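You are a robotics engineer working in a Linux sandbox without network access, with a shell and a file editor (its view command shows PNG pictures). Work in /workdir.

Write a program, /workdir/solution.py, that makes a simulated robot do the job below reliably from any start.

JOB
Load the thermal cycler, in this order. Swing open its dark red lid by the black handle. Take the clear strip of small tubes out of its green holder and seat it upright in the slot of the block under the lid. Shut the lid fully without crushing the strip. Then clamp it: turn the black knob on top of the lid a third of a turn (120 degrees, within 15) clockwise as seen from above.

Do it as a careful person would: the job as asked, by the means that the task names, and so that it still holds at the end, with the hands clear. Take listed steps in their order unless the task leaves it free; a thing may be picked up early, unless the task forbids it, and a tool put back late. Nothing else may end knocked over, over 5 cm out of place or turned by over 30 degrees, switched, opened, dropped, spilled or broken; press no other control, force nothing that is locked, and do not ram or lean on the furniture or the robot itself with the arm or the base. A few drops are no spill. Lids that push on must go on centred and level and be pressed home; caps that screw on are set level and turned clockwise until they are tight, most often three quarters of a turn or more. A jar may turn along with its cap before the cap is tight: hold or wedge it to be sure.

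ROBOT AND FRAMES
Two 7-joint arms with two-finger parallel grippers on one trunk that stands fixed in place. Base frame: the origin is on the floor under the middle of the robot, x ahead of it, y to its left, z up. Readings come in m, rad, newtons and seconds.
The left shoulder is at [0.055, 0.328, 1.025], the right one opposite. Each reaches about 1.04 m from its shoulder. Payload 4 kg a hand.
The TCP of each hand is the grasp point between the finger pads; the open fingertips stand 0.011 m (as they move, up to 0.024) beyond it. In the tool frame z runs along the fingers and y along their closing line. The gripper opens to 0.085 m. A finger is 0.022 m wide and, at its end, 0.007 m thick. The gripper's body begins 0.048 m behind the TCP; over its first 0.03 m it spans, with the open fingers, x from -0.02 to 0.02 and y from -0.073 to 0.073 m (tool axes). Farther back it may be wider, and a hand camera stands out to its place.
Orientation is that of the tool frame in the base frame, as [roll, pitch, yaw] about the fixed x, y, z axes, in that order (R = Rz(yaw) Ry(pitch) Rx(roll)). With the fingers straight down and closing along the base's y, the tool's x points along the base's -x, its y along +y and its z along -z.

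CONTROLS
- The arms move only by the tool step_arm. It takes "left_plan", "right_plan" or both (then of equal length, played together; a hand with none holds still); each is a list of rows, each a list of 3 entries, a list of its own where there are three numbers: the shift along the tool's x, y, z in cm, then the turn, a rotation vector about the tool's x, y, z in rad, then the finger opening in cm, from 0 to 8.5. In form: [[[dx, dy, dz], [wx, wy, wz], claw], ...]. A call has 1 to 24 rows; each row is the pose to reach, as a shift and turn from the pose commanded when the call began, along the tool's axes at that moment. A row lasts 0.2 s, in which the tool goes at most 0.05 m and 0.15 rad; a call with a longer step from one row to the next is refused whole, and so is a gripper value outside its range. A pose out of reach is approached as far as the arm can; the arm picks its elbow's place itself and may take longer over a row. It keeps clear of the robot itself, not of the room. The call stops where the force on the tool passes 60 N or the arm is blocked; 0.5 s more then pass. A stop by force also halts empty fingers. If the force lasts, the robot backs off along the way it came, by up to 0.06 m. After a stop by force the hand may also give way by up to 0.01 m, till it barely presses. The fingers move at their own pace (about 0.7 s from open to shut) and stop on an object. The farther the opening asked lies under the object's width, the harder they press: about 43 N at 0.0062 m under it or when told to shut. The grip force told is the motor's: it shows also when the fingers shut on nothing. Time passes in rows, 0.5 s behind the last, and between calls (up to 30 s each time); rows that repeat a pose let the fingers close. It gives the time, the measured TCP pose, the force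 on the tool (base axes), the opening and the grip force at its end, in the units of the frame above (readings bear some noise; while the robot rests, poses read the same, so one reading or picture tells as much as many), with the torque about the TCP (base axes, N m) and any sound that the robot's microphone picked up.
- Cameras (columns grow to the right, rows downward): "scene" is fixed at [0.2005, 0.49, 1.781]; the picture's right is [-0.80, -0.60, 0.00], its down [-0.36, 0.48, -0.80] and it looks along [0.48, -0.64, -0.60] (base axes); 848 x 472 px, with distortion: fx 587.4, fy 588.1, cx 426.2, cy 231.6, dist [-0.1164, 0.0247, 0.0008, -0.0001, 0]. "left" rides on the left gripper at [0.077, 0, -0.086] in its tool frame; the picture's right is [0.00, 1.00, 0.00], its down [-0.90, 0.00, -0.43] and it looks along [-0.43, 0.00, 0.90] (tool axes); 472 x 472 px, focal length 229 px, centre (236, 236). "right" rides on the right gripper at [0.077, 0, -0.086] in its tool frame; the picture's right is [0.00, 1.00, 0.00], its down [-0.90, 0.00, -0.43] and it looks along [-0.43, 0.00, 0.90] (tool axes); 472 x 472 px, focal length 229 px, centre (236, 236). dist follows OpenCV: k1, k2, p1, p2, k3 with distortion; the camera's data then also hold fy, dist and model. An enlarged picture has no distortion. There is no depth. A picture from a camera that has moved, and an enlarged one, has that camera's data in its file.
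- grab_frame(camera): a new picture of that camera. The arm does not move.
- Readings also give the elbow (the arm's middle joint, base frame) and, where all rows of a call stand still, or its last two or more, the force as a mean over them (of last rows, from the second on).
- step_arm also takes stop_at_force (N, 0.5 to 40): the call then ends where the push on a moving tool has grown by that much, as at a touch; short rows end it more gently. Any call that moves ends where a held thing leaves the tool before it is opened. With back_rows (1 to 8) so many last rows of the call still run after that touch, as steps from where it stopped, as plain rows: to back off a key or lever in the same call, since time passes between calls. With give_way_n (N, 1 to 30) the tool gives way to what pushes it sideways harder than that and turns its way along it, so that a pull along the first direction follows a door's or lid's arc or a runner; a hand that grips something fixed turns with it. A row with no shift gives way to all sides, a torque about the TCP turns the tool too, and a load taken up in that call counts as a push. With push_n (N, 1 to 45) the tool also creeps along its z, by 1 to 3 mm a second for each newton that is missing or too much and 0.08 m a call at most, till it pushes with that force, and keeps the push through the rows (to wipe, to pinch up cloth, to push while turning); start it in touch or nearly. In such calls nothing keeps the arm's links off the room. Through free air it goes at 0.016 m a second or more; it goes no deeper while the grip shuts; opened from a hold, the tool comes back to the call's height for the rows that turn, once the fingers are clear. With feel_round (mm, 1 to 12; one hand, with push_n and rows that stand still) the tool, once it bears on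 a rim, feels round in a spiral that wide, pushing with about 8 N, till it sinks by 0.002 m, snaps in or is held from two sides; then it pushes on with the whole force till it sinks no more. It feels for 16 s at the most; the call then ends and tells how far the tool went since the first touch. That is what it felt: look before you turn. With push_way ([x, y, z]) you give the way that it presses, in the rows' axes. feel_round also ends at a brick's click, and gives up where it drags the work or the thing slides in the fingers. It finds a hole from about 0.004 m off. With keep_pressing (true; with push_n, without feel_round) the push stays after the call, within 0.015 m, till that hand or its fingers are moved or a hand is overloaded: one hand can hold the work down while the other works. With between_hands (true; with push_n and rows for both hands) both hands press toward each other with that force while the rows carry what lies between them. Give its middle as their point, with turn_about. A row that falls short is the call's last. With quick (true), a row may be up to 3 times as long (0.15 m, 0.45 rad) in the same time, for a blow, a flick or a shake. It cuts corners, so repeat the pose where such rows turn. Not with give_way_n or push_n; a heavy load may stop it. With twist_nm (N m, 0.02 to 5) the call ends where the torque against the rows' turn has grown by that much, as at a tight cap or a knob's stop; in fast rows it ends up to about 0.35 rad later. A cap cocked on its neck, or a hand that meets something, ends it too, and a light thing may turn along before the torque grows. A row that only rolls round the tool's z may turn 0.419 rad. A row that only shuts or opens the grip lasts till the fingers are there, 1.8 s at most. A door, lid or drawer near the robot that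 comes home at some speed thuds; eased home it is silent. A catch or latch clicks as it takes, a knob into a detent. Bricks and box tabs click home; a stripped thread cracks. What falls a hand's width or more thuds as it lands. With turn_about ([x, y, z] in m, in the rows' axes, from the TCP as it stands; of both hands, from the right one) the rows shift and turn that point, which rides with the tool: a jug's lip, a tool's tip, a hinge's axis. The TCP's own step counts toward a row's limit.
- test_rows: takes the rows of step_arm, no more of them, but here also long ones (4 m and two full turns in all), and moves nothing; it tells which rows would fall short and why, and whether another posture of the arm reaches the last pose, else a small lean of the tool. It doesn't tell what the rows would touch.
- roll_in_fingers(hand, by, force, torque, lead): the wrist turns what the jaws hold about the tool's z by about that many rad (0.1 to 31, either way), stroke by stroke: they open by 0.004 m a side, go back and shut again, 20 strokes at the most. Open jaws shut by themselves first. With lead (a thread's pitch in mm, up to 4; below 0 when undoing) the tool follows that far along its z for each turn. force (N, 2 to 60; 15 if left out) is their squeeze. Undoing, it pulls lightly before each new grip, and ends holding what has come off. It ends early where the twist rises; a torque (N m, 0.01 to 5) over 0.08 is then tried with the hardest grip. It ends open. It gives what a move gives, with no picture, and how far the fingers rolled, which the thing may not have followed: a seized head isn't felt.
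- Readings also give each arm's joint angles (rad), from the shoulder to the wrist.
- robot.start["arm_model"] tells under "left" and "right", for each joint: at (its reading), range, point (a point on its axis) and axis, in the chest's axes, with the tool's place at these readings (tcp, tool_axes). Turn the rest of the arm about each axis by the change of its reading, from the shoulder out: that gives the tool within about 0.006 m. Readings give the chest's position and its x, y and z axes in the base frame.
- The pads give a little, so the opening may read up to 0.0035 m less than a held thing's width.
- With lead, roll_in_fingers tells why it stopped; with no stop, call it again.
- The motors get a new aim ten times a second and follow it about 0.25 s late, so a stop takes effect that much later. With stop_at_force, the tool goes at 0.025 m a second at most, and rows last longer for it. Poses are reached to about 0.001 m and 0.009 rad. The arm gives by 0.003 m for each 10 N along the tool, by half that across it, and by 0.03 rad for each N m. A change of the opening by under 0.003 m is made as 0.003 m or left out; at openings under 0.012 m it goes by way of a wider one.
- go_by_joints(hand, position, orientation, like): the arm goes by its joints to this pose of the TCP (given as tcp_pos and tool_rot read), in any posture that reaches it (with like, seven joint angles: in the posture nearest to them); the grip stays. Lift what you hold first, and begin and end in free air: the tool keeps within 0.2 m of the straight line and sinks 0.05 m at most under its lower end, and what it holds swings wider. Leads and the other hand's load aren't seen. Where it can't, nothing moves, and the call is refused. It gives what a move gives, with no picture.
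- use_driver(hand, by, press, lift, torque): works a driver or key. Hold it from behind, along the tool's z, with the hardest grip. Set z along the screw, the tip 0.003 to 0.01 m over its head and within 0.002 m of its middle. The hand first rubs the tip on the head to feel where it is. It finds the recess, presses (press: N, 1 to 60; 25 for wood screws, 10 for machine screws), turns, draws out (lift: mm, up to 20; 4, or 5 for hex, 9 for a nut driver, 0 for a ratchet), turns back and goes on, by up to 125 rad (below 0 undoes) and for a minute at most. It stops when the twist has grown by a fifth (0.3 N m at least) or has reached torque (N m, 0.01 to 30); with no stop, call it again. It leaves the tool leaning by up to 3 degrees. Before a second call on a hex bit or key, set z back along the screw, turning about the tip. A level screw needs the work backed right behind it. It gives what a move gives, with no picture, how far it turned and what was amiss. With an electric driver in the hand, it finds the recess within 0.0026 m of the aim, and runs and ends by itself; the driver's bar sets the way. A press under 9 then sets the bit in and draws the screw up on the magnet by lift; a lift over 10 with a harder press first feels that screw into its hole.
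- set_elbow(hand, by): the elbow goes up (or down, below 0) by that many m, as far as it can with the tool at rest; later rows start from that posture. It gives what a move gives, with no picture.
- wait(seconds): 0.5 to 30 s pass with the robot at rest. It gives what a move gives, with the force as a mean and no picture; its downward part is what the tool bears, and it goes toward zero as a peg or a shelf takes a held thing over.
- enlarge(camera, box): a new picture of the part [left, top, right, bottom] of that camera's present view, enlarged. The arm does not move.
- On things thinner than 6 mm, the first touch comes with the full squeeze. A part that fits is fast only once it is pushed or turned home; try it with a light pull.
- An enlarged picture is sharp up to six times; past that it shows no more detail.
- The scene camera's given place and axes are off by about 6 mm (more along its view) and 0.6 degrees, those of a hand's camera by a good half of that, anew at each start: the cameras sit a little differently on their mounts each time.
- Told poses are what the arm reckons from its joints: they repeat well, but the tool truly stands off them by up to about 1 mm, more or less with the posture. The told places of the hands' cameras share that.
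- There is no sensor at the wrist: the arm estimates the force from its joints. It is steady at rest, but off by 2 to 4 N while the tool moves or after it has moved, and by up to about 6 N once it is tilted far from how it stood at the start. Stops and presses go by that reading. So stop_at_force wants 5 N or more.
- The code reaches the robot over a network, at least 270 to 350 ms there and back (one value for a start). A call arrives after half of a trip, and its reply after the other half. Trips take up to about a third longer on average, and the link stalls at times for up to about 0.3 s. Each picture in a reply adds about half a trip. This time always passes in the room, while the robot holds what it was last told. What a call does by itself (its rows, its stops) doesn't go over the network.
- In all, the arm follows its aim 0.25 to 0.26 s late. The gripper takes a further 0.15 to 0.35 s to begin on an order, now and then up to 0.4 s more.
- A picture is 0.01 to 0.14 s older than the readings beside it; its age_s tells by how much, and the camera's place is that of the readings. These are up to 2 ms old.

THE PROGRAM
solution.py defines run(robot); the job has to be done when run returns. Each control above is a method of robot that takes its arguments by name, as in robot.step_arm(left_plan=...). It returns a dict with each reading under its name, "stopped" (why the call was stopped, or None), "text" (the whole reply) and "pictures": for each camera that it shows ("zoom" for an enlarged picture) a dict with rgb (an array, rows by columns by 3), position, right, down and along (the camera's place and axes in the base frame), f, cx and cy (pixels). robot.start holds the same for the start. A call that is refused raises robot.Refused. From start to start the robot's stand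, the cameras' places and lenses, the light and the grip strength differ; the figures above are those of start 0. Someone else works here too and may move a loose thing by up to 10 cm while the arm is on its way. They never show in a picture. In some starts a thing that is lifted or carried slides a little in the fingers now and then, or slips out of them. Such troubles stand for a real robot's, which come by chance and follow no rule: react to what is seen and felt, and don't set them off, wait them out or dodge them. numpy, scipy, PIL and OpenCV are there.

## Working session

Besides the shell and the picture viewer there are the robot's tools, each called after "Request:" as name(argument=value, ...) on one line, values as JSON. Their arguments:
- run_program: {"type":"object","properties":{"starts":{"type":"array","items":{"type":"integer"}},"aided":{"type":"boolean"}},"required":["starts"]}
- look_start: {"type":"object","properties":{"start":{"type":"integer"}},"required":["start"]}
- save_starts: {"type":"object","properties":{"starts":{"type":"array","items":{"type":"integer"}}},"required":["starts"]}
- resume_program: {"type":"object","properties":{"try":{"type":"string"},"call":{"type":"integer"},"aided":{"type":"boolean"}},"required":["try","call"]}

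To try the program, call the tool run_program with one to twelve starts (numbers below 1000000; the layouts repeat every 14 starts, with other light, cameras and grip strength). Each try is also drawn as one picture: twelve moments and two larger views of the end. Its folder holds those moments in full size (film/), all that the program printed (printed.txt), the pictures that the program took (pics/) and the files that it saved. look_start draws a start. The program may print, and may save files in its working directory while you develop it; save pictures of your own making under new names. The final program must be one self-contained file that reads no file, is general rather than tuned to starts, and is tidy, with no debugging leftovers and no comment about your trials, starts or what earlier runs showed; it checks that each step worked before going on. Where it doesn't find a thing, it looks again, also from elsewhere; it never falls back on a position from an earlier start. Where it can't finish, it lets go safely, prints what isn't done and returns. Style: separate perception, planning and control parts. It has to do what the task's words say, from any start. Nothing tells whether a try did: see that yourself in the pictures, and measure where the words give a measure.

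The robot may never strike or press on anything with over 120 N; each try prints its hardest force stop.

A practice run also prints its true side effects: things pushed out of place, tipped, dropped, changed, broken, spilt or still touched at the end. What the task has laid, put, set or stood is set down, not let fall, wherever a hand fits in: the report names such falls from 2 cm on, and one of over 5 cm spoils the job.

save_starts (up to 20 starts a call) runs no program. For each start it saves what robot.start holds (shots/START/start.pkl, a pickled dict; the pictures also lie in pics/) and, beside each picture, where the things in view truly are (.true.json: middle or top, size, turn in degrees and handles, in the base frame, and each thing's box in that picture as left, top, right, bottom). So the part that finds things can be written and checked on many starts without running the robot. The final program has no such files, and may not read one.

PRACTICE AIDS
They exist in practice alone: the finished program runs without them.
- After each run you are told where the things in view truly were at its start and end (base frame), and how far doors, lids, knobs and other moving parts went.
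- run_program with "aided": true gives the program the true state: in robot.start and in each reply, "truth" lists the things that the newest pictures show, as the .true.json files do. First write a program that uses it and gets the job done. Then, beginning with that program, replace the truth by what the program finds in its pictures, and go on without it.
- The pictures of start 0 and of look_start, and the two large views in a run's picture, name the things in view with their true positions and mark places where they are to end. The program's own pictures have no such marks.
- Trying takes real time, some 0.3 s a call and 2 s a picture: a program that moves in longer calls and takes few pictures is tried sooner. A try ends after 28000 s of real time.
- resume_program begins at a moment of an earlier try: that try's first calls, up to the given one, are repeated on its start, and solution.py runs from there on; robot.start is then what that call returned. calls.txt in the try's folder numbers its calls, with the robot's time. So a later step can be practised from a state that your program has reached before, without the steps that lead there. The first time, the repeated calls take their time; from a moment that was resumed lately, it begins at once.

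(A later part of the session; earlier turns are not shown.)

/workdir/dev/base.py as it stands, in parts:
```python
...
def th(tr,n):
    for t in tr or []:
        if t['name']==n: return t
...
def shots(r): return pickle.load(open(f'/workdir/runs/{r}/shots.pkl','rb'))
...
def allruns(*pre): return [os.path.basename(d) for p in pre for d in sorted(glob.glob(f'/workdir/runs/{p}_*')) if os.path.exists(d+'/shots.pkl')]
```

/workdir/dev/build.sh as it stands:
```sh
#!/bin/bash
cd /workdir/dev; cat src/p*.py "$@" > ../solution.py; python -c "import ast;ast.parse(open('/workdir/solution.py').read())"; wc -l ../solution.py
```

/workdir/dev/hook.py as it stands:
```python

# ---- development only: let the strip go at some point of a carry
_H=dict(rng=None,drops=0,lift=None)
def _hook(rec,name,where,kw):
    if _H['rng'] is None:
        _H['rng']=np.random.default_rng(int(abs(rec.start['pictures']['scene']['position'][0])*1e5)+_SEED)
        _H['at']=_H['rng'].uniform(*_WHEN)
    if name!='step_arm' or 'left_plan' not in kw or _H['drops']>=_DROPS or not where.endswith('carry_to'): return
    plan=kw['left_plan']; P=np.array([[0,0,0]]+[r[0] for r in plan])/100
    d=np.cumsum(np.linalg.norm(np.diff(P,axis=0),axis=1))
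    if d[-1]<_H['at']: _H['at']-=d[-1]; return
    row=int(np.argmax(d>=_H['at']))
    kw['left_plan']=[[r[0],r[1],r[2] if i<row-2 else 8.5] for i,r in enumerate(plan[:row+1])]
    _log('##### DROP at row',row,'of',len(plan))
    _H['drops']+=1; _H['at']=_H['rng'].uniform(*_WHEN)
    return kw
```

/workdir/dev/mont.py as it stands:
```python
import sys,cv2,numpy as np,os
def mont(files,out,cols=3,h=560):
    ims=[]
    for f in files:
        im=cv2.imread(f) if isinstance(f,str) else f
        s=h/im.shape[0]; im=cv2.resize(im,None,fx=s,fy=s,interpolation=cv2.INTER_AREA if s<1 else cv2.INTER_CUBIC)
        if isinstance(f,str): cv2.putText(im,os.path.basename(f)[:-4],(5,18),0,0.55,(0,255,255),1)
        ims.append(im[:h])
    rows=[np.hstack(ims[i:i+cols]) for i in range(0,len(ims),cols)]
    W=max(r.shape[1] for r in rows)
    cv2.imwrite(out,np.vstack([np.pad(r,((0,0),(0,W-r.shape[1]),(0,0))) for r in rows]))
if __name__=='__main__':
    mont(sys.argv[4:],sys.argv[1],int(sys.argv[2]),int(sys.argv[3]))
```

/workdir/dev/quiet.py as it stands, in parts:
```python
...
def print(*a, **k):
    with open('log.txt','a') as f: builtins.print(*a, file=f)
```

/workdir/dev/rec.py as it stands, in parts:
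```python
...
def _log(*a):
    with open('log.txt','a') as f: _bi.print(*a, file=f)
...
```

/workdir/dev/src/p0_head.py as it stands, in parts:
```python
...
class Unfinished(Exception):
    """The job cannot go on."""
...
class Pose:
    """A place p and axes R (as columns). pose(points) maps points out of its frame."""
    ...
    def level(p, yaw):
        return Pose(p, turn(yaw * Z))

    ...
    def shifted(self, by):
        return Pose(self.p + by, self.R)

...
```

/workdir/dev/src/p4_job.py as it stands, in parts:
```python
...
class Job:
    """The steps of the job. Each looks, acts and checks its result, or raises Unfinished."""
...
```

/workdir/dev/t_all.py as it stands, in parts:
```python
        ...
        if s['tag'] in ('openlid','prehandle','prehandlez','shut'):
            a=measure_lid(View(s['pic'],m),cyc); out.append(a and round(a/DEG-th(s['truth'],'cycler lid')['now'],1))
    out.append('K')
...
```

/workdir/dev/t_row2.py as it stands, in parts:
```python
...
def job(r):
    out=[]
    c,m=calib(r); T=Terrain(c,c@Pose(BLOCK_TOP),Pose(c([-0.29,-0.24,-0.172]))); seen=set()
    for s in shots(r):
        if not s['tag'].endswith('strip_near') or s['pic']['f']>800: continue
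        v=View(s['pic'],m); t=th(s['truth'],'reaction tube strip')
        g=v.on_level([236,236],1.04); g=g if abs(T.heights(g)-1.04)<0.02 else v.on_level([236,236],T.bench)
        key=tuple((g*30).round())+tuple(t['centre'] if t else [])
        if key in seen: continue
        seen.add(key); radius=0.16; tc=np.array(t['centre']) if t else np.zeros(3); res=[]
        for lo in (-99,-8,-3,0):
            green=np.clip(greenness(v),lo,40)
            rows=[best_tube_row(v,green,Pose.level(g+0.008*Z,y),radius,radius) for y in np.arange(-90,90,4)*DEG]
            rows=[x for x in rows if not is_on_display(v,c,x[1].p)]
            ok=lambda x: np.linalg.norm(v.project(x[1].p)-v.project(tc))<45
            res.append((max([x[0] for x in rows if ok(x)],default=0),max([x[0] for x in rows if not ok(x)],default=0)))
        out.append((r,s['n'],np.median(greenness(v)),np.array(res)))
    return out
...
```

```bash
cd /workdir/dev; for r in 024_start16 024_start17; do grep -A100 'clamp_lid' ../runs/$r/log.txt | grep 'clamp_lid l\|measure_knob' | sed 's/ Q .*//' | cut -c1-130; done; python - <<'E'
from base import *
for r in allruns('014','015','016','017','018'):
    H=[tuple(t['centre'][:2])+(t['yaw'],) for s in shots(r) for t in [th(s['truth'],'strip holder')] if t]
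    if H and len(set(H))>1: print(r,sorted(set(H),key=H.index))
E
```

```text
75 clamp_lid l t154 [ 659.3  139.7 1183.6] F [ 0.5  0.1 -3. ] Tz -0.31 w 28.1 0.0 
     = measure_knob [ 898.9  140.  1099.2] r[0. 0. 0.]
78 clamp_lid l t161 [ 893.4  140.2 1153.5] F [-0.8 -0.9 -0.7] Tz -0.31 w 65.3 0.1 
79 clamp_lid l t163 [ 892.9  138.  1122.4] F [ 0.5 -0.8 -0.4] Tz -0.06 w 65.3 0.0 
80 clamp_lid l t165 [ 892.8  137.9 1122.9] F [ 0.9 -2.  -0.3] Tz 0.28 w 46.7 40.9 
81 clamp_lid l t168 [ 894.8  145.  1123.9] F [-2.   0.3 -0.8] Tz 0.26 w 46.7 49.1 
82 clamp_lid l t171 [ 895.2  143.9 1122.3] F [ 0.   1.2 -0.7] Tz -0.27 w 64.8 0.0 
83 clamp_lid l t172 [ 895.1  143.4 1156.5] F [-1.7  0.3 -2. ] Tz -0.02 w 64.8 0.1 
     = measure_knob [ 899.   140.1 1098.8] r[  0.    0.  -58.3]
86 clamp_lid l t177 [ 893.2  138.4 1153.4] F [-0.6 -0.9 -0.4] Tz -0.11 w 64.8 0.1 
87 clamp_lid l t179 [ 893.1  138.7 1122. ] F [-0.5 -1.2 -1.8] Tz -0.18 w 64.8 0.2 
88 clamp_lid l t181 [ 892.9  137.6 1122.2] F [ 1.  -4.2 -1.7] Tz 0.35 w 46.7 41.2 
89 clamp_lid l t184 [ 894.7  145.  1123.3] F [ 0.8 -2.1 -2.7] Tz 0.04 w 46.7 41.0 
90 clamp_lid l t186 [ 895.   145.4 1122.4] F [-0.4  1.1 -2.7] Tz -0.08 w 65.3 0.0 
91 clamp_lid l t187 [ 895.1  145.4 1158.3] F [-1.4  0.6 -2.5] Tz -0.07 w 65.3 0.1 
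     = measure_knob [ 898.9  140.2 1098.8] r[  -0.    -0.  -117.7]
98 clamp_lid l t219 [ 610.2   91.7 1184.9] F [-7.3  0.6 -0.1] Tz -0.05 w 28.4 0.1 
     = measure_knob [ 849.    92.2 1100.5] r[0.  0.  0.4]
101 clamp_lid l t225 [ 843.1   89.6 1156.1] F [-3.1  2.   1.3] Tz -0.33 w 65.2 0.1 
102 clamp_lid l t227 [ 843.5   90.  1123.5] F [-6.1  2.6  1.3] Tz -0.54 w 65.2 0.1 
103 clamp_lid l t230 [ 843.4   90.1 1123.9] F [-6.   2.7  2.7] Tz -0.71 w 46.7 52.0 
104 clamp_lid l t234 [ 844.8   97.7 1126.4] F [-8.   4.4  3.6] Tz 0.29 w 46.7 51.3 
105 clamp_lid l t235 [ 844.7   95.6 1123.9] F [-5.5  2.   0.3] Tz 0.37 w 65.2 0.1 
106 clamp_lid l t236 [ 845.3   95.1 1158.8] F [-5.5  1.2  0.8] Tz 0.38 w 65.2 0.0 
     = measure_knob [ 849.    92.2 1100.3] r[  0.    0.  -59.3]
109 clamp_lid l t241 [ 843.5   89.  1155. ] F [-5.9  1.8  1.5] Tz -0.37 w 65.2 0.0 
110 clamp_lid l t243 [ 842.2   90.3 1123.9] F [-5.9  1.6  2.6] Tz -0.34 w 65.2 0.1 
111 clamp_lid l t245 [ 842.3   89.9 1124.1] F [-7.   1.5  2. ] Tz -0.09 w 46.7 42.7 
112 clamp_lid l t248 [ 844.1   97.5 1126.5] F [-8.9  2.8  2.6] Tz 0.69 w 46.7 42.5 
113 clamp_lid l t250 [ 845.5   95.8 1124.8] F [-5.5  3.2  0.5] Tz 0.13 w 65.2 0.0 
114 clamp_lid l t251 [ 844.6   95.5 1159. ] F [-5.7  0.7 -1.1] Tz 0.45 w 65.2 0.1 
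     = measure_knob [ 849.4   92.2 1100. ] r[  -0.    -0.  -117.7]
```

```bash
cd /workdir/dev; python - <<'E'
from base import *
import collections
for r in allruns(*['%03d'%i for i in range(1,25)]):
    D=collections.defaultdict(list)
    for s in shots(r):
        for t in s.get('truth') or []:
            if 'centre' in t and t['name'] not in('cycler lid','reaction tube strip','cuvette','gel tray'): D[t['name']].append((tuple(t['centre'][:2]),s.get('n')))
    for k,v in D.items():
        P=np.array([a for a,_ in v])
        if np.ptp(P,axis=0).max()>0.004: print(r,k,v[0],next(x for x in v if np.abs(np.subtract(x[0],v[0][0])).max()>0.004),v[-1])
E
grep -c 'strip_in_holder enlarge' ../runs/01[4-8]*/log.txt | grep -v ':1$'
```

```text
004_start1 cycler clamp knob ((0.9, 0.09), None) ((1.05, 0.09), None) ((0.9, 0.09), None)
005_start0 cycler clamp knob ((0.85, 0.09), None) ((0.998, 0.09), None) ((0.85, 0.09), None)
005_start10 cycler clamp knob ((0.9, 0.09), None) ((1.046, 0.09), None) ((0.9, 0.09), None)
005_start11 cycler clamp knob ((0.9, 0.14), None) ((1.051, 0.14), None) ((1.051, 0.14), None)
005_start11 dropper bottle ((1.053, 0.133), None) ((1.054, 0.201), None) ((1.053, 0.27), None)
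005_start12 cycler clamp knob ((0.9, 0.14), None) ((1.047, 0.14), None) ((0.9, 0.14), None)
005_start2 cycler clamp knob ((0.9, 0.14), None) ((1.046, 0.14), None) ((0.9, 0.14), None)
005_start3 cycler clamp knob ((0.85, 0.09), None) ((0.997, 0.09), None) ((0.85, 0.09), None)
005_start4 cycler clamp knob ((0.9, 0.09), None) ((1.047, 0.09), None) ((0.9, 0.09), None)
005_start5 cycler clamp knob ((0.9, 0.14), None) ((1.052, 0.14), None) ((0.9, 0.14), None)
005_start6 cycler clamp knob ((0.85, 0.09), None) ((0.998, 0.09), None) ((0.85, 0.09), None)
005_start7 cycler clamp knob ((0.9, 0.09), None) ((1.045, 0.09), None) ((0.9, 0.09), None)
005_start7 dropper bottle ((1.053, 0.083), None) ((1.054, 0.151), None) ((1.053, 0.22), None)
005_start8 cycler clamp knob ((0.9, 0.14), None) ((1.048, 0.14), None) ((0.9, 0.14), None)
005_start9 cycler clamp knob ((0.85, 0.09), None) ((0.999, 0.09), None) ((0.85, 0.09), None)
009_start0 cycler clamp knob ((0.85, 0.09), 3) ((1.0, 0.09), 21) ((1.0, 0.09), 47)
009_start1 cycler clamp knob ((0.9, 0.09), 3) ((1.049, 0.09), 21) ((1.049, 0.09), 25)
009_start2 cycler clamp knob ((0.9, 0.14), 3) ((1.049, 0.14), 27) ((1.049, 0.14), 51)
009_start3 cycler clamp knob ((0.85, 0.09), 3) ((1.0, 0.09), 21) ((1.0, 0.09), 45)
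009_start4 cycler clamp knob ((0.9, 0.09), 3) ((1.05, 0.09), 21) ((1.05, 0.09), 44)
009_start5 cycler clamp knob ((0.9, 0.14), 3) ((1.051, 0.14), 21) ((1.051, 0.14), 45)
009_start6 cycler clamp knob ((0.85, 0.09), 3) ((1.0, 0.09), 21) ((1.0, 0.09), 25)
009_start7 cycler clamp knob ((0.9, 0.09), 3) ((1.048, 0.09), 21) ((1.048, 0.09), 25)
009_start7 dropper bottle ((1.053, 0.083), 21) ((1.054, 0.151), 21) ((1.053, 0.22), 21)
009_start8 cycler clamp knob ((0.9, 0.14), 3) ((1.051, 0.14), 21) ((1.051, 0.14), 25)
009_start9 cycler clamp knob ((0.85, 0.09), 3) ((1.001, 0.09), 21) ((1.001, 0.09), 25)
011_start2 cycler clamp knob ((0.9, 0.14), 3) ((1.051, 0.14), 21) ((1.051, 0.14), 30)
011_start3 cycler clamp knob ((0.85, 0.09), 3) ((1.0, 0.09), 21) ((1.0, 0.09), 30)
011_start4 cycler clamp knob ((0.9, 0.09), 3) ((1.05, 0.09), 21) ((1.05, 0.09), 30)
012_start3 cycler clamp knob ((0.85, 0.09), 3) ((1.0, 0.09), 21) ((1.0, 0.09), 44)
013_start2 cycler clamp knob ((0.9, 0.14), 3) ((1.05, 0.14), 21) ((1.05, 0.14), 59)
013_start3 cycler clamp knob ((0.85, 0.09), 3) ((0.999, 0.09), 21) ((0.999, 0.09), 40)
015_start3 cycler clamp knob ((0.85, 0.09), 3) ((0.999, 0.09), 21) ((0.999, 0.09), 111)
015_start4 cycler clamp knob ((0.9, 0.09), 3) ((1.05, 0.09), 21) ((1.05, 0.09), 111)
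016_start11 cycler clamp knob ((0.9, 0.14), 3) ((1.05, 0.14), 21) ((0.9, 0.14), 83)
016_start11 dropper bottle ((1.053, 0.133), 21) ((1.054, 0.201), 21) ((1.053, 0.27), 62)
016_start14 cycler clamp knob ((0.85, 0.09), 3) ((1.0, 0.09), 21) ((0.85, 0.09), 79)
016_start25 cycler clamp knob ((0.9, 0.14), 3) ((1.051, 0.14), 21) ((0.9, 0.14), 76)
016_start25 dropper bottle ((1.054, 0.201), 21) ((1.053, 0.27), 21) ((1.053, 0.27), 48)
016_start6 cycler clamp knob ((0.85, 0.09), 3) ((1.0, 0.09), 21) ((0.85, 0.09), 77)
017_start26 cycler clamp knob ((0.9, 0.14), 3) ((1.05, 0.14), 21) ((0.9, 0.14), 76)
017_start27 cycler clamp knob ((0.9, 0.14), 3) ((1.05, 0.14), 21) ((0.9, 0.14), 77)
017_start28 cycler clamp knob ((0.85, 0.09), 3) ((1.0, 0.09), 21) ((0.85, 0.09), 77)
017_start29 cycler clamp knob ((0.9, 0.09), 3) ((1.051, 0.09), 21) ((0.9, 0.09), 77)
017_start30 cycler clamp knob ((0.9, 0.14), 3) ((1.05, 0.14), 21) ((0.9, 0.14), 76)
017_start31 cycler clamp knob ((0.85, 0.09), 3) ((1.0, 0.09), 21) ((0.85, 0.09), 95)
017_start32 cycler clamp knob ((0.9, 0.09), 3) ((1.05, 0.09), 21) ((0.9, 0.09), 76)
017_start33 cycler clamp knob ((0.9, 0.14), 3) ((1.048, 0.14), 21) ((0.9, 0.14), 76)
017_start34 cycler clamp knob ((0.85, 0.09), 3) ((1.0, 0.09), 21) ((0.85, 0.09), 76)
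017_start35 cycler clamp knob ((0.9, 0.09), 3) ((1.049, 0.09), 21) ((0.9, 0.09), 76)
017_start36 cycler clamp knob ((0.9, 0.14), 3) ((1.049, 0.14), 21) ((0.9, 0.14), 77)
017_start37 cycler clamp knob ((0.85, 0.09), 3) ((1.0, 0.09), 21) ((0.85, 0.09), 95)
018_start31 cycler clamp knob ((0.85, 0.09), 3) ((1.0, 0.09), 21) ((0.85, 0.09), 76)
018_start35 cycler clamp knob ((0.9, 0.09), 3) ((1.049, 0.09), 21) ((0.9, 0.09), 76)
018_start36 cycler clamp knob ((0.9, 0.14), 3) ((1.048, 0.14), 21) ((0.9, 0.14), 77)
019_start35 cycler clamp knob ((0.9, 0.09), 3) ((1.05, 0.09), 21) ((1.05, 0.09), 28)
020_start1 cycler clamp knob ((0.9, 0.09), 3) ((1.05, 0.09), 21) ((1.05, 0.09), 25)
020_start2 cycler clamp knob ((0.9, 0.14), 3) ((1.051, 0.14), 21) ((1.051, 0.14), 80)
020_start3 cycler clamp knob ((0.85, 0.09), 3) ((1.0, 0.09), 21) ((1.0, 0.09), 54)
020_start4 cycler clamp knob ((0.9, 0.09), 3) ((1.05, 0.09), 21) ((0.9, 0.09), 99)
021_start1 cycler clamp knob ((0.9, 0.09), 3) ((1.05, 0.09), 21) ((1.05, 0.09), 25)
021_start2 cycler clamp knob ((0.9, 0.14), 3) ((1.051, 0.14), 21) ((0.9, 0.14), 93)
021_start3 cycler clamp knob ((0.85, 0.09), 3) ((1.001, 0.09), 21) ((0.85, 0.09), 127)
021_start5 cycler clamp knob ((0.9, 0.14), 3) ((1.05, 0.14), 21) ((0.9, 0.14), 124)
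021_start7 cycler clamp knob ((0.9, 0.09), 3) ((1.05, 0.09), 21) ((1.05, 0.09), 198)
021_start7 dropper bottle ((1.053, 0.083), 21) ((1.054, 0.151), 21) ((1.053, 0.22), 21)
021_start8 cycler clamp knob ((0.9, 0.14), 3) ((1.05, 0.14), 21) ((0.9, 0.14), 188)
022_start1 cycler clamp knob ((0.9, 0.09), 3) ((1.05, 0.09), 21) ((1.05, 0.09), 25)
022_start4 cycler clamp knob ((0.9, 0.09), 3) ((1.05, 0.09), 21) ((1.05, 0.09), 310)
022_start4 glass beaker ((0.9, -0.16), 5) ((0.917, -0.154), 75) ((0.918, -0.153), 310)
022_start4 gel tank lid ((0.795, -0.35), 27) ((0.799, -0.352), 167) ((0.802, -0.354), 310)
022_start4 electrophoresis tank ((0.8, -0.45), 30) ((0.804, -0.453), 282) ((0.804, -0.453), 308)
022_start6 cycler clamp knob ((0.85, 0.09), 3) ((1.0, 0.09), 21) ((1.0, 0.09), 25)
022_start7 cycler clamp knob ((0.9, 0.09), 3) ((1.049, 0.09), 21) ((0.9, 0.09), 133)
022_start7 glass beaker ((0.9, -0.16), 5) ((0.907, -0.165), 89) ((0.907, -0.165), 133)
022_start7 dropper bottle ((1.053, 0.083), 21) ((1.054, 0.151), 21) ((1.053, 0.22), 105)
022_start8 cycler clamp knob ((0.9, 0.14), 3) ((1.051, 0.14), 21) ((0.9, 0.14), 158)
022_start9 cycler clamp knob ((0.85, 0.09), 3) ((1.001, 0.09), 21) ((0.85, 0.09), 94)
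023_start10 cycler clamp knob ((0.9, 0.09), 3) ((1.051, 0.09), 21) ((0.9, 0.09), 94)
023_start11 cycler clamp knob ((0.9, 0.14), 3) ((1.05, 0.14), 21) ((0.9, 0.14), 94)
023_start11 dropper bottle ((1.053, 0.133), 21) ((1.054, 0.201), 21) ((1.053, 0.27), 66)
023_start12 cycler clamp knob ((0.9, 0.14), 3) ((1.049, 0.14), 21) ((1.049, 0.14), 253)
023_start13 cycler clamp knob ((0.9, 0.14), 3) ((1.048, 0.14), 21) ((1.048, 0.14), 25)
023_start13 glass beaker ((0.9, -0.11), 5) ((0.906, -0.11), 63) ((0.911, -0.109), 117)
023_start13 fresh pipette tip ((0.912, 0.395), 120) ((0.913, 0.386), 120) ((0.94, 0.389), 124)
023_start2 cycler clamp knob ((0.9, 0.14), 3) ((1.051, 0.14), 21) ((0.9, 0.14), 116)
023_start3 cycler clamp knob ((0.85, 0.09), 3) ((1.0, 0.09), 21) ((0.85, 0.09), 130)
023_start5 cycler clamp knob ((0.9, 0.14), 3) ((1.049, 0.14), 21) ((0.9, 0.14), 146)
023_start6 cycler clamp knob ((0.85, 0.09), 3) ((1.0, 0.09), 21) ((0.85, 0.09), 95)
024_start12 cycler clamp knob ((0.9, 0.14), 3) ((1.05, 0.14), 21) ((0.9, 0.14), 135)
024_start13 cycler clamp knob ((0.9, 0.14), 3) ((1.05, 0.14), 21) ((0.9, 0.14), 172)
024_start15 cycler clamp knob ((0.9, 0.09), 3) ((1.05, 0.09), 21) ((0.9, 0.09), 123)
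024_start16 cycler clamp knob ((0.9, 0.14), 3) ((1.048, 0.14), 21) ((0.9, 0.14), 93)
024_start17 cycler clamp knob ((0.85, 0.09), 3) ((0.996, 0.09), 21) ((0.85, 0.09), 116)
024_start18 cycler clamp knob ((0.9, 0.09), 3) ((1.05, 0.09), 21) ((0.9, 0.09), 143)
```

```bash
cd /workdir/dev; for f in e5 e6 e7 e8; do echo "== $f"; head -20 $f.py | cut -c1-170; done
```

```text
== e5

_SEED,_WHEN,_DROPS=0,[0,1,1,2,2,2],1
def _load(self):
    hand=self.hand
    self.block = self.find_block()
    hand.go(hand.pose.shifted(-0.12 * self.cycler.R[:, 0]))
    strip = self.strip_in_holder()
    over_slot = seated_in(self.block).shifted(0.03 * Z)
    self.pick_up(strip) and self.carry(carry_route(self.cycler, hand.pose, self.held)) and self.carry([over_slot @ self.held.inverse()])
    lost=hand.pose.p; hand.claw=OPEN
    self.rise()
    def truth():
        for t in self.robot.shots[-1]['truth'] or []:
            if t['name']=='reaction tube strip': return t
    deck=abs(lost[1]-self.cycler.p[1])<0.13
    spot=np.r_[lost[:2],self.cycler.p[2]+DECK_LEVEL if deck else self.bench]
    axes=tool_axes(40*DEG,-15*DEG)
    def aim(spot,axes,d): return Pose(spot-axes@hand.mount(d*Z),axes)
    hand.go(aim(spot,axes,0.28)); hand.look(); t=truth(); hand.look(spot,0.14)
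    if t is None: self.scene(); t=truth()
== e6

def run(robot):
    hand=Hand(robot,'left'); right=Hand(robot,'right')
    right.go(Pose(RIGHT_PARKING, right.pose.R))
    hand.swing_to(surveys()[0], LEFT_ELBOW_OUT)
    hand.go(Pose([0.567,-0.108,1.06],tool_axes(45*DEG,-30*DEG)))
    print(hand.reading('joint angles'),hand.reading('elbow'),right.reading('elbow'))
    out=open('o.txt','w')
    for z,pitch in ((1.19,25),(1.08,30)):
      for y in (-0.3,-0.17,-0.05,0.1,0.25):
        for x in (0.18,0.22,0.26,0.30,0.34,0.38):
            R=tool_axes(pitch*DEG,0 if y<0.2 else -30*DEG); T=Pose(np.array([x,y,z])-R@WRIST,R); w=hand.pose.way_to(T)
            r=robot.test_rows(left_plan=[[(100*w[:3]).tolist(),w[3:].tolist(),8.5]])
            if 'every' in r['text']: print(z,y,x,'ok',file=out); break
            print(z,y,x,r['text'][37:130],file=out)
== e7

_SEED,_WHEN,_DROPS=2,(0.02,0.16),3
def _stop(self): raise Unfinished('dev end')
Job.shut_lid=_stop
== e8

def _rows(hand,poses):
    # thin to <=24 rows, unwrapped steps
    idx=np.unique(np.linspace(0,len(poses)-1,24).round().astype(int))
    return [[(100*w[:3]).tolist(),w[3:].tolist(),8.5] for w in (hand.pose.way_to(poses[i]) for i in idx)]
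def _load(self):
    self.block=self.find_block(); self.holder=self.find_holder(); self.stand_off()
    T=self.terrain; rng=np.random.default_rng(1); n=0
    while n<_N:
        p=self.cycler([rng.uniform(-0.34,-0.08),rng.uniform(-0.34,-0.17),0]) if rng.random()<0.8 else self.cycler([rng.uniform(-0.12,-0.03),rng.uniform(-0.11,0.05),0])
        st=Pose(T.under(p),turn(rng.uniform(0,6.283)*Z)@turn(np.pi/2*Y))@Pose(0.015*Z); st=st.shifted(0.0035*Z)
        if abs(T.gap(st(STRIP_POINTS)))>0.001: continue
        n+=1
        m=globals()['next_move'](st,T)
        if m is None: _log('EXP',n,'none',self.cycler.inverse()(p)*1000); continue
        held=m.grip.inverse()@st
        up=m.grip.shifted(LIFT*Z)
        a=T.route([self.hand.pose,up],hand_points(OPEN),0.02)+[m.grip,up]
        b=T.carry_route(up@held,m.goal.shifted(LIFT*Z),held,m.width)+[m.goal@held.inverse()]
        r=self.robot._r.test_rows(left_plan=_rows(self.hand,a+b))
```

```bash
cd /workdir/dev; cat > e10.py <<'E'

_SEED,_WHEN,_DROPS=7,(0.36,0.50),1
_n={'fh':0,'sh':0}
_fh,_sh=Job.find_holder,Job.strip_in_holder
def _off(self,lo,hi):
    rng=_H['rng']; a=rng.uniform(np.pi*0.75,np.pi*2); d=rng.uniform(lo,hi)
    v=d*np.array([np.cos(a),np.sin(a),0]); v[0]=max(v[0],-0.04); _log('##### belief off by',v*1000); return v
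def _find_holder(self):
    h=_fh(self); _n['fh']+=1
    return h if _n['fh']>1 else Pose.level(h.p+_off(self,0.06,0.10),h.yaw+0.3)
def _strip_in_holder(self):
    s=_sh(self); _n['sh']+=1
    if _n['sh']>1 or s is None: return s
    v=_off(self,0.015,0.08); self.holder=self.holder.shifted(v); return s.shifted(v)
Job.find_holder,Job.strip_in_holder=_find_holder,_strip_in_holder
def _stop(self): raise Unfinished('dev end')
Job.shut_lid=_stop
E
./build.sh rec.py hook.py e10.py
```

```text
1356 ../solution.py
```

Request:
run_program(starts=[19,20,21,22], aided=true)

```text
start 19: the program ran to its end; ended at 233 s after 102 calls; force stops 0; side effects: none; picture: runs/025_start19/film.png
truly, at the start (base frame, m): cycler lid middle [0.899, 0.14, 1.078], turned to -0.0 degrees (shut 0.0, open 95.0); reaction tube strip middle [0.61, -0.1, 0.929], turned -90.0 degrees; cycler clamp knob middle [0.9, 0.14, 1.108], turned to 0.0 degrees (shut 0.0, open 120.0); cuvette middle [0.64, 0.346, 0.939], turned -90.0 degrees; cuvette middle [0.64, 0.382, 0.939], turned -90.0 degrees; cuvette middle [0.64, 0.418, 0.939], turned -90.0 degrees; cuvette rack middle [0.64, 0.4, 0.921], turned -90.0 degrees; cuvette middle [0.64, 0.454, 0.939], turned -90.0 degrees; cycler cycles dial middle [0.693, 0.22, 0.981], turned to 0.0 degrees (shut 0.0, open 120.0); strip holder middle [0.61, -0.1, 0.917], turned -90.0 degrees; cycler start button middle [0.702, 0.145, 0.98], slid to -0.0 (shut 0.0, open 0.004); gel tank volts dial middle [0.77, -0.425, 0.985], turned to 0.0 degrees (shut 0.0, open 120.0); cycler stop button middle [0.702, 0.095, 0.98], slid to -0.0 (shut 0.0, open 0.004); gel tank lid middle [0.795, -0.3, 0.976], turned to -0.0 degrees (shut 0.0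, open 105.0)
truly, at the end (base frame, m): cycler lid middle [1.02, 0.14, 1.168], turned to 76.8 degrees (shut 0.0, open 95.0); reaction tube strip middle [0.89, 0.14, 1.058], turned -90.0 degrees; cycler block top [0.89, 0.14, 1.043], turned -90.0 degrees; cycler start button middle [0.702, 0.145, 0.98], slid to -0.0 (shut 0.0, open 0.004); cycler cycles dial middle [0.693, 0.22, 0.981], turned to 0.0 degrees (shut 0.0, open 120.0); cycler stop button middle [0.702, 0.095, 0.98], slid to -0.0 (shut 0.0, open 0.004); cycler power switch middle [0.703, 0.042, 0.983], turned to 7.0 degrees (shut -7.0, open 7.0); gel tray middle [0.64, -0.66, 0.925], turned -90.0 degrees
truly, parts that move: cycler lid turns from 0 (shut) to 95 (open) degrees: -0 at the start, -0 to 76.8 on the way, 76.8 at the end; cycler clamp knob turns from 0 (shut) to 120 (open) degrees: 0 at the start, 0 to 0 on the way, 0 at the end; cycler cycles dial turns from 0 (shut) to 120 (open) degrees: 0 at the start, 0 to 0 on the way, 0 at the end; cycler start button slides from 0 (shut) to 4 (open) mm: -0 at the start, -0 to -0 on the way, -0 at the end; gel tank volts dial turns from 0 (shut) to 120 (open) degrees: 0 at the start, 0 to 0 on the way, 0 at the end; cycler stop button slides from 0 (shut) to 4 (open) mm: -0 at the start, -0 to -0 on the way, -0 at the end; gel tank lid turns from 0 (shut) to 105 (open) degrees: -0 at the start, -0 to -0 on the way, -0 at the end; cycler power switch turns from -7 (shut) to 7 (open) degrees: 7 at the start, 7 to 7 on the way, 7 at the end
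Stopped: dev end. Not done: shut the lid, turn the knob, clear the hand.

start 20: the program ran to its end; ended at 766 s after 265 calls; force stops 0; side effects: none; picture: runs/025_start20/film.png
truly, at the start (base frame, m): cycler lid middle [0.849, 0.09, 1.078], turned to -0.0 degrees (shut 0.0, open 95.0); reaction tube strip middle [0.56, -0.15, 0.929], turned -90.0 degrees; cycler clamp knob middle [0.85, 0.09, 1.108], turned to 0.0 degrees (shut 0.0, open 120.0); cuvette middle [0.59, 0.332, 0.939], turned -90.0 degrees; cuvette middle [0.59, 0.368, 0.939], turned -90.0 degrees; cuvette middle [0.59, 0.296, 0.939], turned -90.0 degrees; cuvette middle [0.59, 0.404, 0.939], turned -90.0 degrees; cuvette rack middle [0.59, 0.35, 0.921], turned -90.0 degrees; strip holder middle [0.56, -0.15, 0.917], turned -90.0 degrees; cycler cycles dial middle [0.643, 0.17, 0.981], turned to 0.0 degrees (shut 0.0, open 120.0); cycler start button middle [0.652, 0.095, 0.98], slid to -0.0 (shut 0.0, open 0.004); gel tank volts dial middle [0.72, -0.475, 0.985], turned to 0.0 degrees (shut 0.0, open 120.0); gel tank lid middle [0.745, -0.35, 0.976], turned to -0.0 degrees (shut 0.0, open 105.0); cycler stop button middle [0.652, 0.045, 0.98], slid to -0.0 (shut 0.0, open 0.004); gel tank run button middle [0.72, -0.54, 0.978], slid to -0.0 (shut 0.0, open 0.004)
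truly, at the end (base frame, m): cycler lid middle [0.972, 0.09, 1.168], turned to 77.4 degrees (shut 0.0, open 95.0); reaction tube strip middle [0.569, -0.15, 0.928], turned -93.0 degrees; cycler block top [0.84, 0.09, 1.043], turned -90.0 degrees; cycler cycles dial middle [0.643, 0.17, 0.981], turned to 0.0 degrees (shut 0.0, open 120.0); cycler start button middle [0.652, 0.095, 0.98], slid to -0.0 (shut 0.0, open 0.004); cycler stop button middle [0.652, 0.045, 0.98], slid to -0.0 (shut 0.0, open 0.004); cycler power switch middle [0.653, -0.008, 0.983], turned to 7.0 degrees (shut -7.0, open 7.0); gel tray middle [0.59, -0.71, 0.925], turned -90.0 degrees
truly, parts that move: cycler lid turns from 0 (shut) to 95 (open) degrees: -0 at the start, -0 to 77.4 on the way, 77.4 at the end; cycler clamp knob turns from 0 (shut) to 120 (open) degrees: 0 at the start, 0 to 0 on the way, 0 at the end; cycler cycles dial turns from 0 (shut) to 120 (open) degrees: 0 at the start, 0 to 0 on the way, 0 at the end; cycler start button slides from 0 (shut) to 4 (open) mm: -0 at the start, -0 to -0 on the way, -0 at the end; gel tank volts dial turns from 0 (shut) to 120 (open) degrees: 0 at the start, 0 to 0 on the way, 0 at the end; gel tank lid turns from 0 (shut) to 105 (open) degrees: -0 at the start, -0 to -0 on the way, -0 at the end; cycler stop button slides from 0 (shut) to 4 (open) mm: -0 at the start, -0 to -0 on the way, -0 at the end; gel tank run button slides from 0 (shut) to 4 (open) mm: -0 at the start, -0 to -0 on the way, -0 at the end
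Stopped: the strip could not be seated. Not done: seat the strip, shut the lid, turn the knob, clear the hand.

start 21: the program ran to its end; ended at 256 s after 116 calls; force stops 0; side effects: none; picture: runs/025_start21/film.png
truly, at the start (base frame, m): cycler lid middle [0.899, 0.09, 1.078], turned to -0.0 degrees (shut 0.0, open 95.0); reaction tube strip middle [0.61, -0.15, 0.929], turned -90.0 degrees; cycler clamp knob middle [0.9, 0.09, 1.108], turned to 0.0 degrees (shut 0.0, open 120.0); cuvette middle [0.64, 0.332, 0.939], turned -90.0 degrees; cuvette middle [0.64, 0.368, 0.939], turned -90.0 degrees; cuvette middle [0.64, 0.296, 0.939], turned -90.0 degrees; cuvette middle [0.64, 0.404, 0.939], turned -90.0 degrees; cuvette rack middle [0.64, 0.35, 0.921], turned -90.0 degrees; strip holder middle [0.61, -0.15, 0.917], turned -90.0 degrees; cycler cycles dial middle [0.693, 0.17, 0.981], turned to 0.0 degrees (shut 0.0, open 120.0); photometer power switch middle [0.696, 0.53, 0.97], turned to 7.0 degrees (shut -7.0, open 7.0); cycler start button middle [0.702, 0.095, 0.98], slid to -0.0 (shut 0.0, open 0.004); gel tank volts dial middle [0.77, -0.475, 0.985], turned to 0.0 degrees (shut 0.0, open 120.0); gel tank lid middle [0.795, -0.35, 0.976], turned to -0.0 degrees (shut 0.0, open 105.0)
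truly, at the end (base frame, m): cycler lid middle [1.021, 0.09, 1.168], turned to 77.2 degrees (shut 0.0, open 95.0); reaction tube strip middle [0.889, 0.09, 1.058], turned -90.0 degrees; cycler block top [0.89, 0.09, 1.043], turned -90.0 degrees; cycler cycles dial middle [0.693, 0.17, 0.981], turned to 0.0 degrees (shut 0.0, open 120.0); cycler start button middle [0.702, 0.095, 0.98], slid to -0.0 (shut 0.0, open 0.004); cycler stop button middle [0.702, 0.045, 0.98], slid to -0.0 (shut 0.0, open 0.004); cycler power switch middle [0.703, -0.008, 0.983], turned to 7.0 degrees (shut -7.0, open 7.0); cuvette middle [0.64, 0.296, 0.939], turned -90.0 degrees; cuvette middle [0.64, 0.332, 0.939], turned -90.0 degrees
truly, parts that move: cycler lid turns from 0 (shut) to 95 (open) degrees: -0 at the start, -0 to 77.2 on the way, 77.2 at the end; cycler clamp knob turns from 0 (shut) to 120 (open) degrees: 0 at the start, 0 to 0 on the way, 0 at the end; cycler cycles dial turns from 0 (shut) to 120 (open) degrees: 0 at the start, 0 to 0 on the way, 0 at the end; photometer power switch turns from -7 (shut) to 7 (open) degrees: 7 at the start, 7 to 7 on the way, 7 at the end; cycler start button slides from 0 (shut) to 4 (open) mm: -0 at the start, -0 to -0 on the way, -0 at the end; gel tank volts dial turns from 0 (shut) to 120 (open) degrees: 0 at the start, 0 to 0 on the way, 0 at the end; gel tank lid turns from 0 (shut) to 105 (open) degrees: -0 at the start, -0 to -0 on the way, -0 at the end; cycler stop button slides from 0 (shut) to 4 (open) mm: -0 at the start, -0 to -0 on the way, -0 at the end
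Stopped: dev end. Not done: shut the lid, turn the knob, clear the hand.

start 22: the program ran to its end; ended at 144 s after 75 calls; force stops 0; side effects: none; picture: runs/025_start22/film.png
truly, at the start (base frame, m): cycler lid middle [0.899, 0.14, 1.078], turned to -0.0 degrees (shut 0.0, open 95.0); reaction tube strip middle [0.61, -0.1, 0.929], turned -90.0 degrees; cycler clamp knob middle [0.9, 0.14, 1.108], turned to 0.0 degrees (shut 0.0, open 120.0); cuvette middle [0.64, 0.346, 0.939], turned -90.0 degrees; cuvette middle [0.64, 0.382, 0.939], turned -90.0 degrees; cuvette middle [0.64, 0.418, 0.939], turned -90.0 degrees; cuvette rack middle [0.64, 0.4, 0.921], turned -90.0 degrees; cuvette middle [0.64, 0.454, 0.939], turned -90.0 degrees; cycler cycles dial middle [0.693, 0.22, 0.981], turned to 0.0 degrees (shut 0.0, open 120.0); strip holder middle [0.61, -0.1, 0.917], turned -90.0 degrees; cycler start button middle [0.702, 0.145, 0.98], slid to -0.0 (shut 0.0, open 0.004); gel tank volts dial middle [0.77, -0.425, 0.985], turned to 0.0 degrees (shut 0.0, open 120.0); cycler stop button middle [0.702, 0.095, 0.98], slid to -0.0 (shut 0.0, open 0.004); photometer power switch middle [0.696, 0.58, 0.97], turned to 7.0 degrees (shut -7.0, open 7.0); gel tank lid middle [0.795, -0.3, 0.976], turned to -0.0 degrees (shut 0.0, open 105.0)
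truly, at the end (base frame, m): cycler lid middle [1.019, 0.14, 1.168], turned to 76.4 degrees (shut 0.0, open 95.0); reaction tube strip middle [0.895, 0.14, 1.057], turned -90.0 degrees; cycler block top [0.89, 0.14, 1.043], turned -90.0 degrees; cycler start button middle [0.702, 0.145, 0.98], slid to -0.0 (shut 0.0, open 0.004); cycler cycles dial middle [0.693, 0.22, 0.981], turned to 0.0 degrees (shut 0.0, open 120.0); cycler stop button middle [0.702, 0.095, 0.98], slid to -0.0 (shut 0.0, open 0.004); cycler power switch middle [0.703, 0.042, 0.983], turned to 7.0 degrees (shut -7.0, open 7.0); gel tray middle [0.64, -0.66, 0.925], turned -90.0 degrees
truly, parts that move: cycler lid turns from 0 (shut) to 95 (open) degrees: -0 at the start, -0 to 76.4 on the way, 76.4 at the end; cycler clamp knob turns from 0 (shut) to 120 (open) degrees: 0 at the start, 0 to 0 on the way, 0 at the end; cycler cycles dial turns from 0 (shut) to 120 (open) degrees: 0 at the start, 0 to 0 on the way, 0 at the end; cycler start button slides from 0 (shut) to 4 (open) mm: -0 at the start, -0 to -0 on the way, -0 at the end; gel tank volts dial turns from 0 (shut) to 120 (open) degrees: 0 at the start, 0 to 0 on the way, 0 at the end; cycler stop button slides from 0 (shut) to 4 (open) mm: -0 at the start, -0 to -0 on the way, -0 at the end; photometer power switch turns from -7 (shut) to 7 (open) degrees: 7 at the start, 7 to 7 on the way, 7 at the end; gel tank lid turns from 0 (shut) to 105 (open) degrees: -0 at the start, -0 to -0 on the way, -0 at the end
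Stopped: dev end. Not done: shut the lid, turn the knob, clear the hand.
```

```bash
cd /workdir/dev; for s in 20 22; do echo == $s; ./lg2 025_start$s | awk '/belief/{on=1} on' | sed 's/make_move\///; s/find_strip\///; s/ F \[[^]]*\]//; s/ from \[.*//' | grep -v 'change_to\|stand_off\|travel' | cut -c1-125 | head -52; done
```

```text
== 20
##### belief off by [-40. 4. 0.]
33 _strip_in_holder/strip_in_holder ([0.56, -0.15, 0.929], -90.0, 0)
34 _strip_in_holder/strip_in_holder/see_holder_near/rise l t66 [ 516. -148.4 1117.7] w 85.2 0.0 
35 _strip_in_holder/strip_in_holder/see_holder_near l t68 [ 470.6 -146.6 1109.6] w 85.2 0.0 
36 _strip_in_holder/strip_in_holder/see_holder_near grab_frame left ([0.56, -0.15, 0.929], -90.0, 0)
37 _strip_in_holder/strip_in_holder/see_holder_near ([0.56, -0.15, 0.929], -90.0, 0)
39 _strip_in_holder/strip_in_holder ([0.56, -0.15, 0.929], -90.0, 0)
 = locate_strip [ 562.4 -150. 943.8] r[ 0. 0.3 -0.2]
##### belief off by [-35.7 -34.1 0. ]
 = next_move MOVE left w0.076 sk0 e0.92 grip [ 521. -184.1 945.2] z[ 0.8 -0. -0.6] x[ 0.6 -0. 0.8] goal [ 841.3 89.2 1073.9] 
41 pick_up l t76 [ 521.4 -183.6 944.8] w 85.2 0.1 
42 pick_up ([0.56, -0.15, 0.929], -90.0, 0)
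 = locate_strip [ 530.9 -182.9 945.3] r[-3.7 3.7 -0.6]
43 pick_up l t78 [ 521.3 -183.7 945.2] w 72.4 0.1 
44 pick_up l t80 [ 521.3 -183.7 975.2] w 72.4 0.1 
51 strip_near ([0.56, -0.15, 0.929], -90.0, 0)
 = settled middle [ 559.5 -150.7 927.9] up [-0.0, -0.0, 1.0]
 = next_move MOVE left w0.076 sk0 e0.58 grip [ 553.8 -150.8 944.3] z[ 0.8 0. -0.6] x[0.6 0. 0.8] goal [ 841.3 89.2 1073.9] up
 = next_move MOVE left w0.076 sk0 e0.58 grip [ 553.8 -150.8 944.3] z[ 0.8 0. -0.6] x[0.6 0. 0.8] goal [ 841.3 89.2 1073.9] up
56 pick_up l t113 [ 553.6 -150.3 944.4] w 85.2 0.0 
57 pick_up l t115 [ 554. -149.8 944.3] w 76.0 16.5 
58 pick_up l t117 [ 554.5 -150. 974.8] w 76.0 16.6 
59 seat/see_held ([0.56, -0.15, 0.959], -90.0, 0)
 = locate_strip [ 563.8 -150.2 972.8] r[0.1 4.7 0.1]
##### DROP at row 18 of 23
60 seat/carry_to l t123 [ 790.2 32.6 1106.2] w 85.2 0.1 
67 strip_near ([0.798, 0.01, 1.043], -92.0, 90)
 = settled middle [ 789.7 8.8 1055.1] up [0.0, -0.0, 1.0]
 = next_move MOVE left w0.076 sk0 e0.44 grip [ 782.5 8.9 1070.9] z[ 0.9 -0. -0.5] x[ 0.5 -0. 0.9] goal [ 841.3 89.2 1073.9] u
 = next_move MOVE left w0.076 sk0 e0.44 grip [ 782.5 8.9 1070.9] z[ 0.9 -0. -0.5] x[ 0.5 -0. 0.9] goal [ 841.3 89.2 1073.9] u
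71 pick_up l t164 [ 782.5 7.8 1071.3] w 85.2 0.0 
72 pick_up l t166 [ 782.7 8.2 1071.3] w 72.0 0.1 
73 pick_up l t168 [ 782.5 8.4 1101.6] w 72.0 0.0 
80 strip_near ([0.798, 0.01, 1.043], -92.0, 90)
 = settled middle [ 798.3 8.6 1043.6] up [1.0, -0.02, -0.0]
 = next_move MOVE left w0.03 sk15 e2.43 grip [ 794.1 1.5 1062.7] z[ 0.2 -0.8 -0.5] x[ 0.1 -0.5 0.9] goal [543.2 82.7 913.6] u
 = next_move MOVE left w0.03 sk15 e2.43 grip [ 794.1 1.5 1062.7] z[ 0.2 -0.8 -0.5] x[ 0.1 -0.5 0.9] goal [543.2 82.7 913.6] u
84 pick_up l t213 [ 793.9 1.5 1062.5] w 60.1 0.0 
85 pick_up l t215 [ 794. 1.6 1063.7] w 32.4 25.8 
86 pick_up l t217 [ 794.1 1.2 1092.2] w 32.0 24.6 
87 put_down/carry_to l t224 [ 548.7 -165.2 961.7] w 30.8 20.6 
88 put_down/carry_to l t227 [555.3 73. 948.7] w 30.8 19.6 
89 put_down l t230 [555.5 73.1 935.5] w 30.8 19.3 stopped in row 9 (left hand): th
90 put_down l t232 [555.3 73. 935.5] w 30.8 19.5 stopped in row 4 (left hand): th
91 put_down/release l t233 [555.4 73. 935.5] w 60.5 0.1 
92 put_down/release l t236 [555.2 72.9 964.3] w 60.5 0.1 
 = find_tube_row None
101 strip_near ([0.547, 0.073, 0.913], 22.0, 90)
 = settled middle [545.8 76.1 921.6] up [-0.37, 0.91, 0.16]
 = next_move MOVE left w0.076 sk0 e0.89 grip [543.2 83.1 938.6] z[ 0.1 -0.3 -0.9] x[-0.4 0.9 -0.3] goal [ 841.3 89.2 1073.9] 
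 = next_move MOVE left w0.076 sk0 e0.89 grip [543.2 83.1 938.6] z[ 0.1 -0.3 -0.9] x[-0.4 0.9 -0.3] goal [ 841.3 89.2 1073.9] 
107 pick_up l t272 [542.4 83.5 938.2] w 85.2 0.0 
== 22
##### belief off by [ 48.5 -74.9 0. ]
31 _strip_in_holder/strip_in_holder ([0.61, -0.1, 0.929], -90.0, 0)
32 _strip_in_holder/strip_in_holder/see_holder_near/rise l t61 [ 653.4 -176.6 1116.8] w 85.2 0.0 
33 _strip_in_holder/strip_in_holder/see_holder_near l t63 [ 609.4 -175.1 1111.4] w 85.2 0.1 
34 _strip_in_holder/strip_in_holder/see_holder_near grab_frame left ([0.61, -0.1, 0.929], -90.0, 0)
35 _strip_in_holder/strip_in_holder/see_holder_near ([0.61, -0.1, 0.929], -90.0, 0)
36 _strip_in_holder/strip_in_holder/_find_holder/find_holder/views grab_frame left ([0.61, -0.1, 0.929], -90.0, 0)
37 _strip_in_holder/strip_in_holder/_find_holder/find_holder/see_holder_near l t66 [ 559.5 -100.6 1109.8] w 85.2 0.0 
38 _strip_in_holder/strip_in_holder/_find_holder/find_holder/see_holder_near grab_frame left ([0.61, -0.1, 0.929], -90.0, 0)
39 _strip_in_holder/strip_in_holder/_find_holder/find_holder/see_holder_near ([0.61, -0.1, 0.929], -90.0, 0)
41 _strip_in_holder/strip_in_holder ([0.61, -0.1, 0.929], -90.0, 0)
 = locate_strip [611.8 -99.5 944.5] r[-0.1 1.6 -0.4]
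##### belief off by [-40. 7.7 0. ]
 = next_move MOVE left w0.076 sk0 e0.54 grip [566.1 -91.8 945.9] z[ 0.8 -0. -0.6] x[ 0.6 -0. 0.8] goal [ 890.3 140. 1074.4] u
43 pick_up l t74 [566.3 -91.7 945.2] w 85.2 0.0 
44 pick_up ([0.61, -0.1, 0.929], -90.0, 0)
 = locate_strip None
45 pick_up l t76 [566.2 -92.5 975.8] w 85.2 0.1 
52 strip_near ([0.61, -0.1, 0.929], -90.0, 0)
 = settled middle [ 606.5 -100.1 926. ] up [-0.31, -0.0, 0.95]
 = next_move MOVE left w0.076 sk0 e2.26 grip [ 599.3 -100.1 934.7] z[ 0.9 0. -0.5] x[ 0.5 -0. 0.9] goal [ 890.3 140. 1074.4] 
 = next_move MOVE left w0.076 sk0 e2.26 grip [ 599.3 -100.1 934.7] z[ 0.9 0. -0.5] x[ 0.5 -0. 0.9] goal [ 890.3 140. 1074.4] 
57 pick_up l t110 [600. -99.1 939.9] w 85.2 0.2 stopped in row 3 (left hand): th
58 pick_up l t111 [600.1 -99.7 939.7] w 85.5 1.1 
59 pick_up l t113 [ 599.2 -101.1 941.7] w 75.9 22.5 
60 pick_up l t114 [ 598.6 -100.5 965.5] w 75.9 22.6 
61 seat/see_held ([0.612, -0.1, 0.952], -90.0, 0)
 = locate_strip [605.4 -99.1 964.4] r[ 0.2 -17. -0.3]
62 seat/carry_to l t121 [ 885.4 137.8 1107.1] w 75.9 22.7 
63 seat/see_held ([0.894, 0.139, 1.09], -90.0, 18)
 = locate_strip None
64 seat l t123 [ 883.3 139.1 1098.9] w 75.9 22.6 
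65 seat/see_held ([0.892, 0.14, 1.081], -90.0, 18)
 = locate_strip None
66 seat l t124 [ 884.6 138.1 1090.9] w 75.9 21.5 
67 seat l t127 [ 884.3 138.6 1074.9] w 75.9 22.6 
68 seat/release l t128 [ 884.3 138.7 1074.9] w 84.9 0.0 
69 seat/release l t130 [ 883.8 138.4 1105.7] w 84.9 0.0 
71 strip_on_block ([0.895, 0.14, 1.057], -90.0, 33)
 = locate_strip [ 890. 139. 1076.8] r[ 1.3 -1.4 0.2]
74 let_go l t140 [ 550.2 150.3 1300.1] w 84.9 0.2 
75 let_go l t143 [ 508.8 149.4 1328.6] w 84.9 0.1 
```

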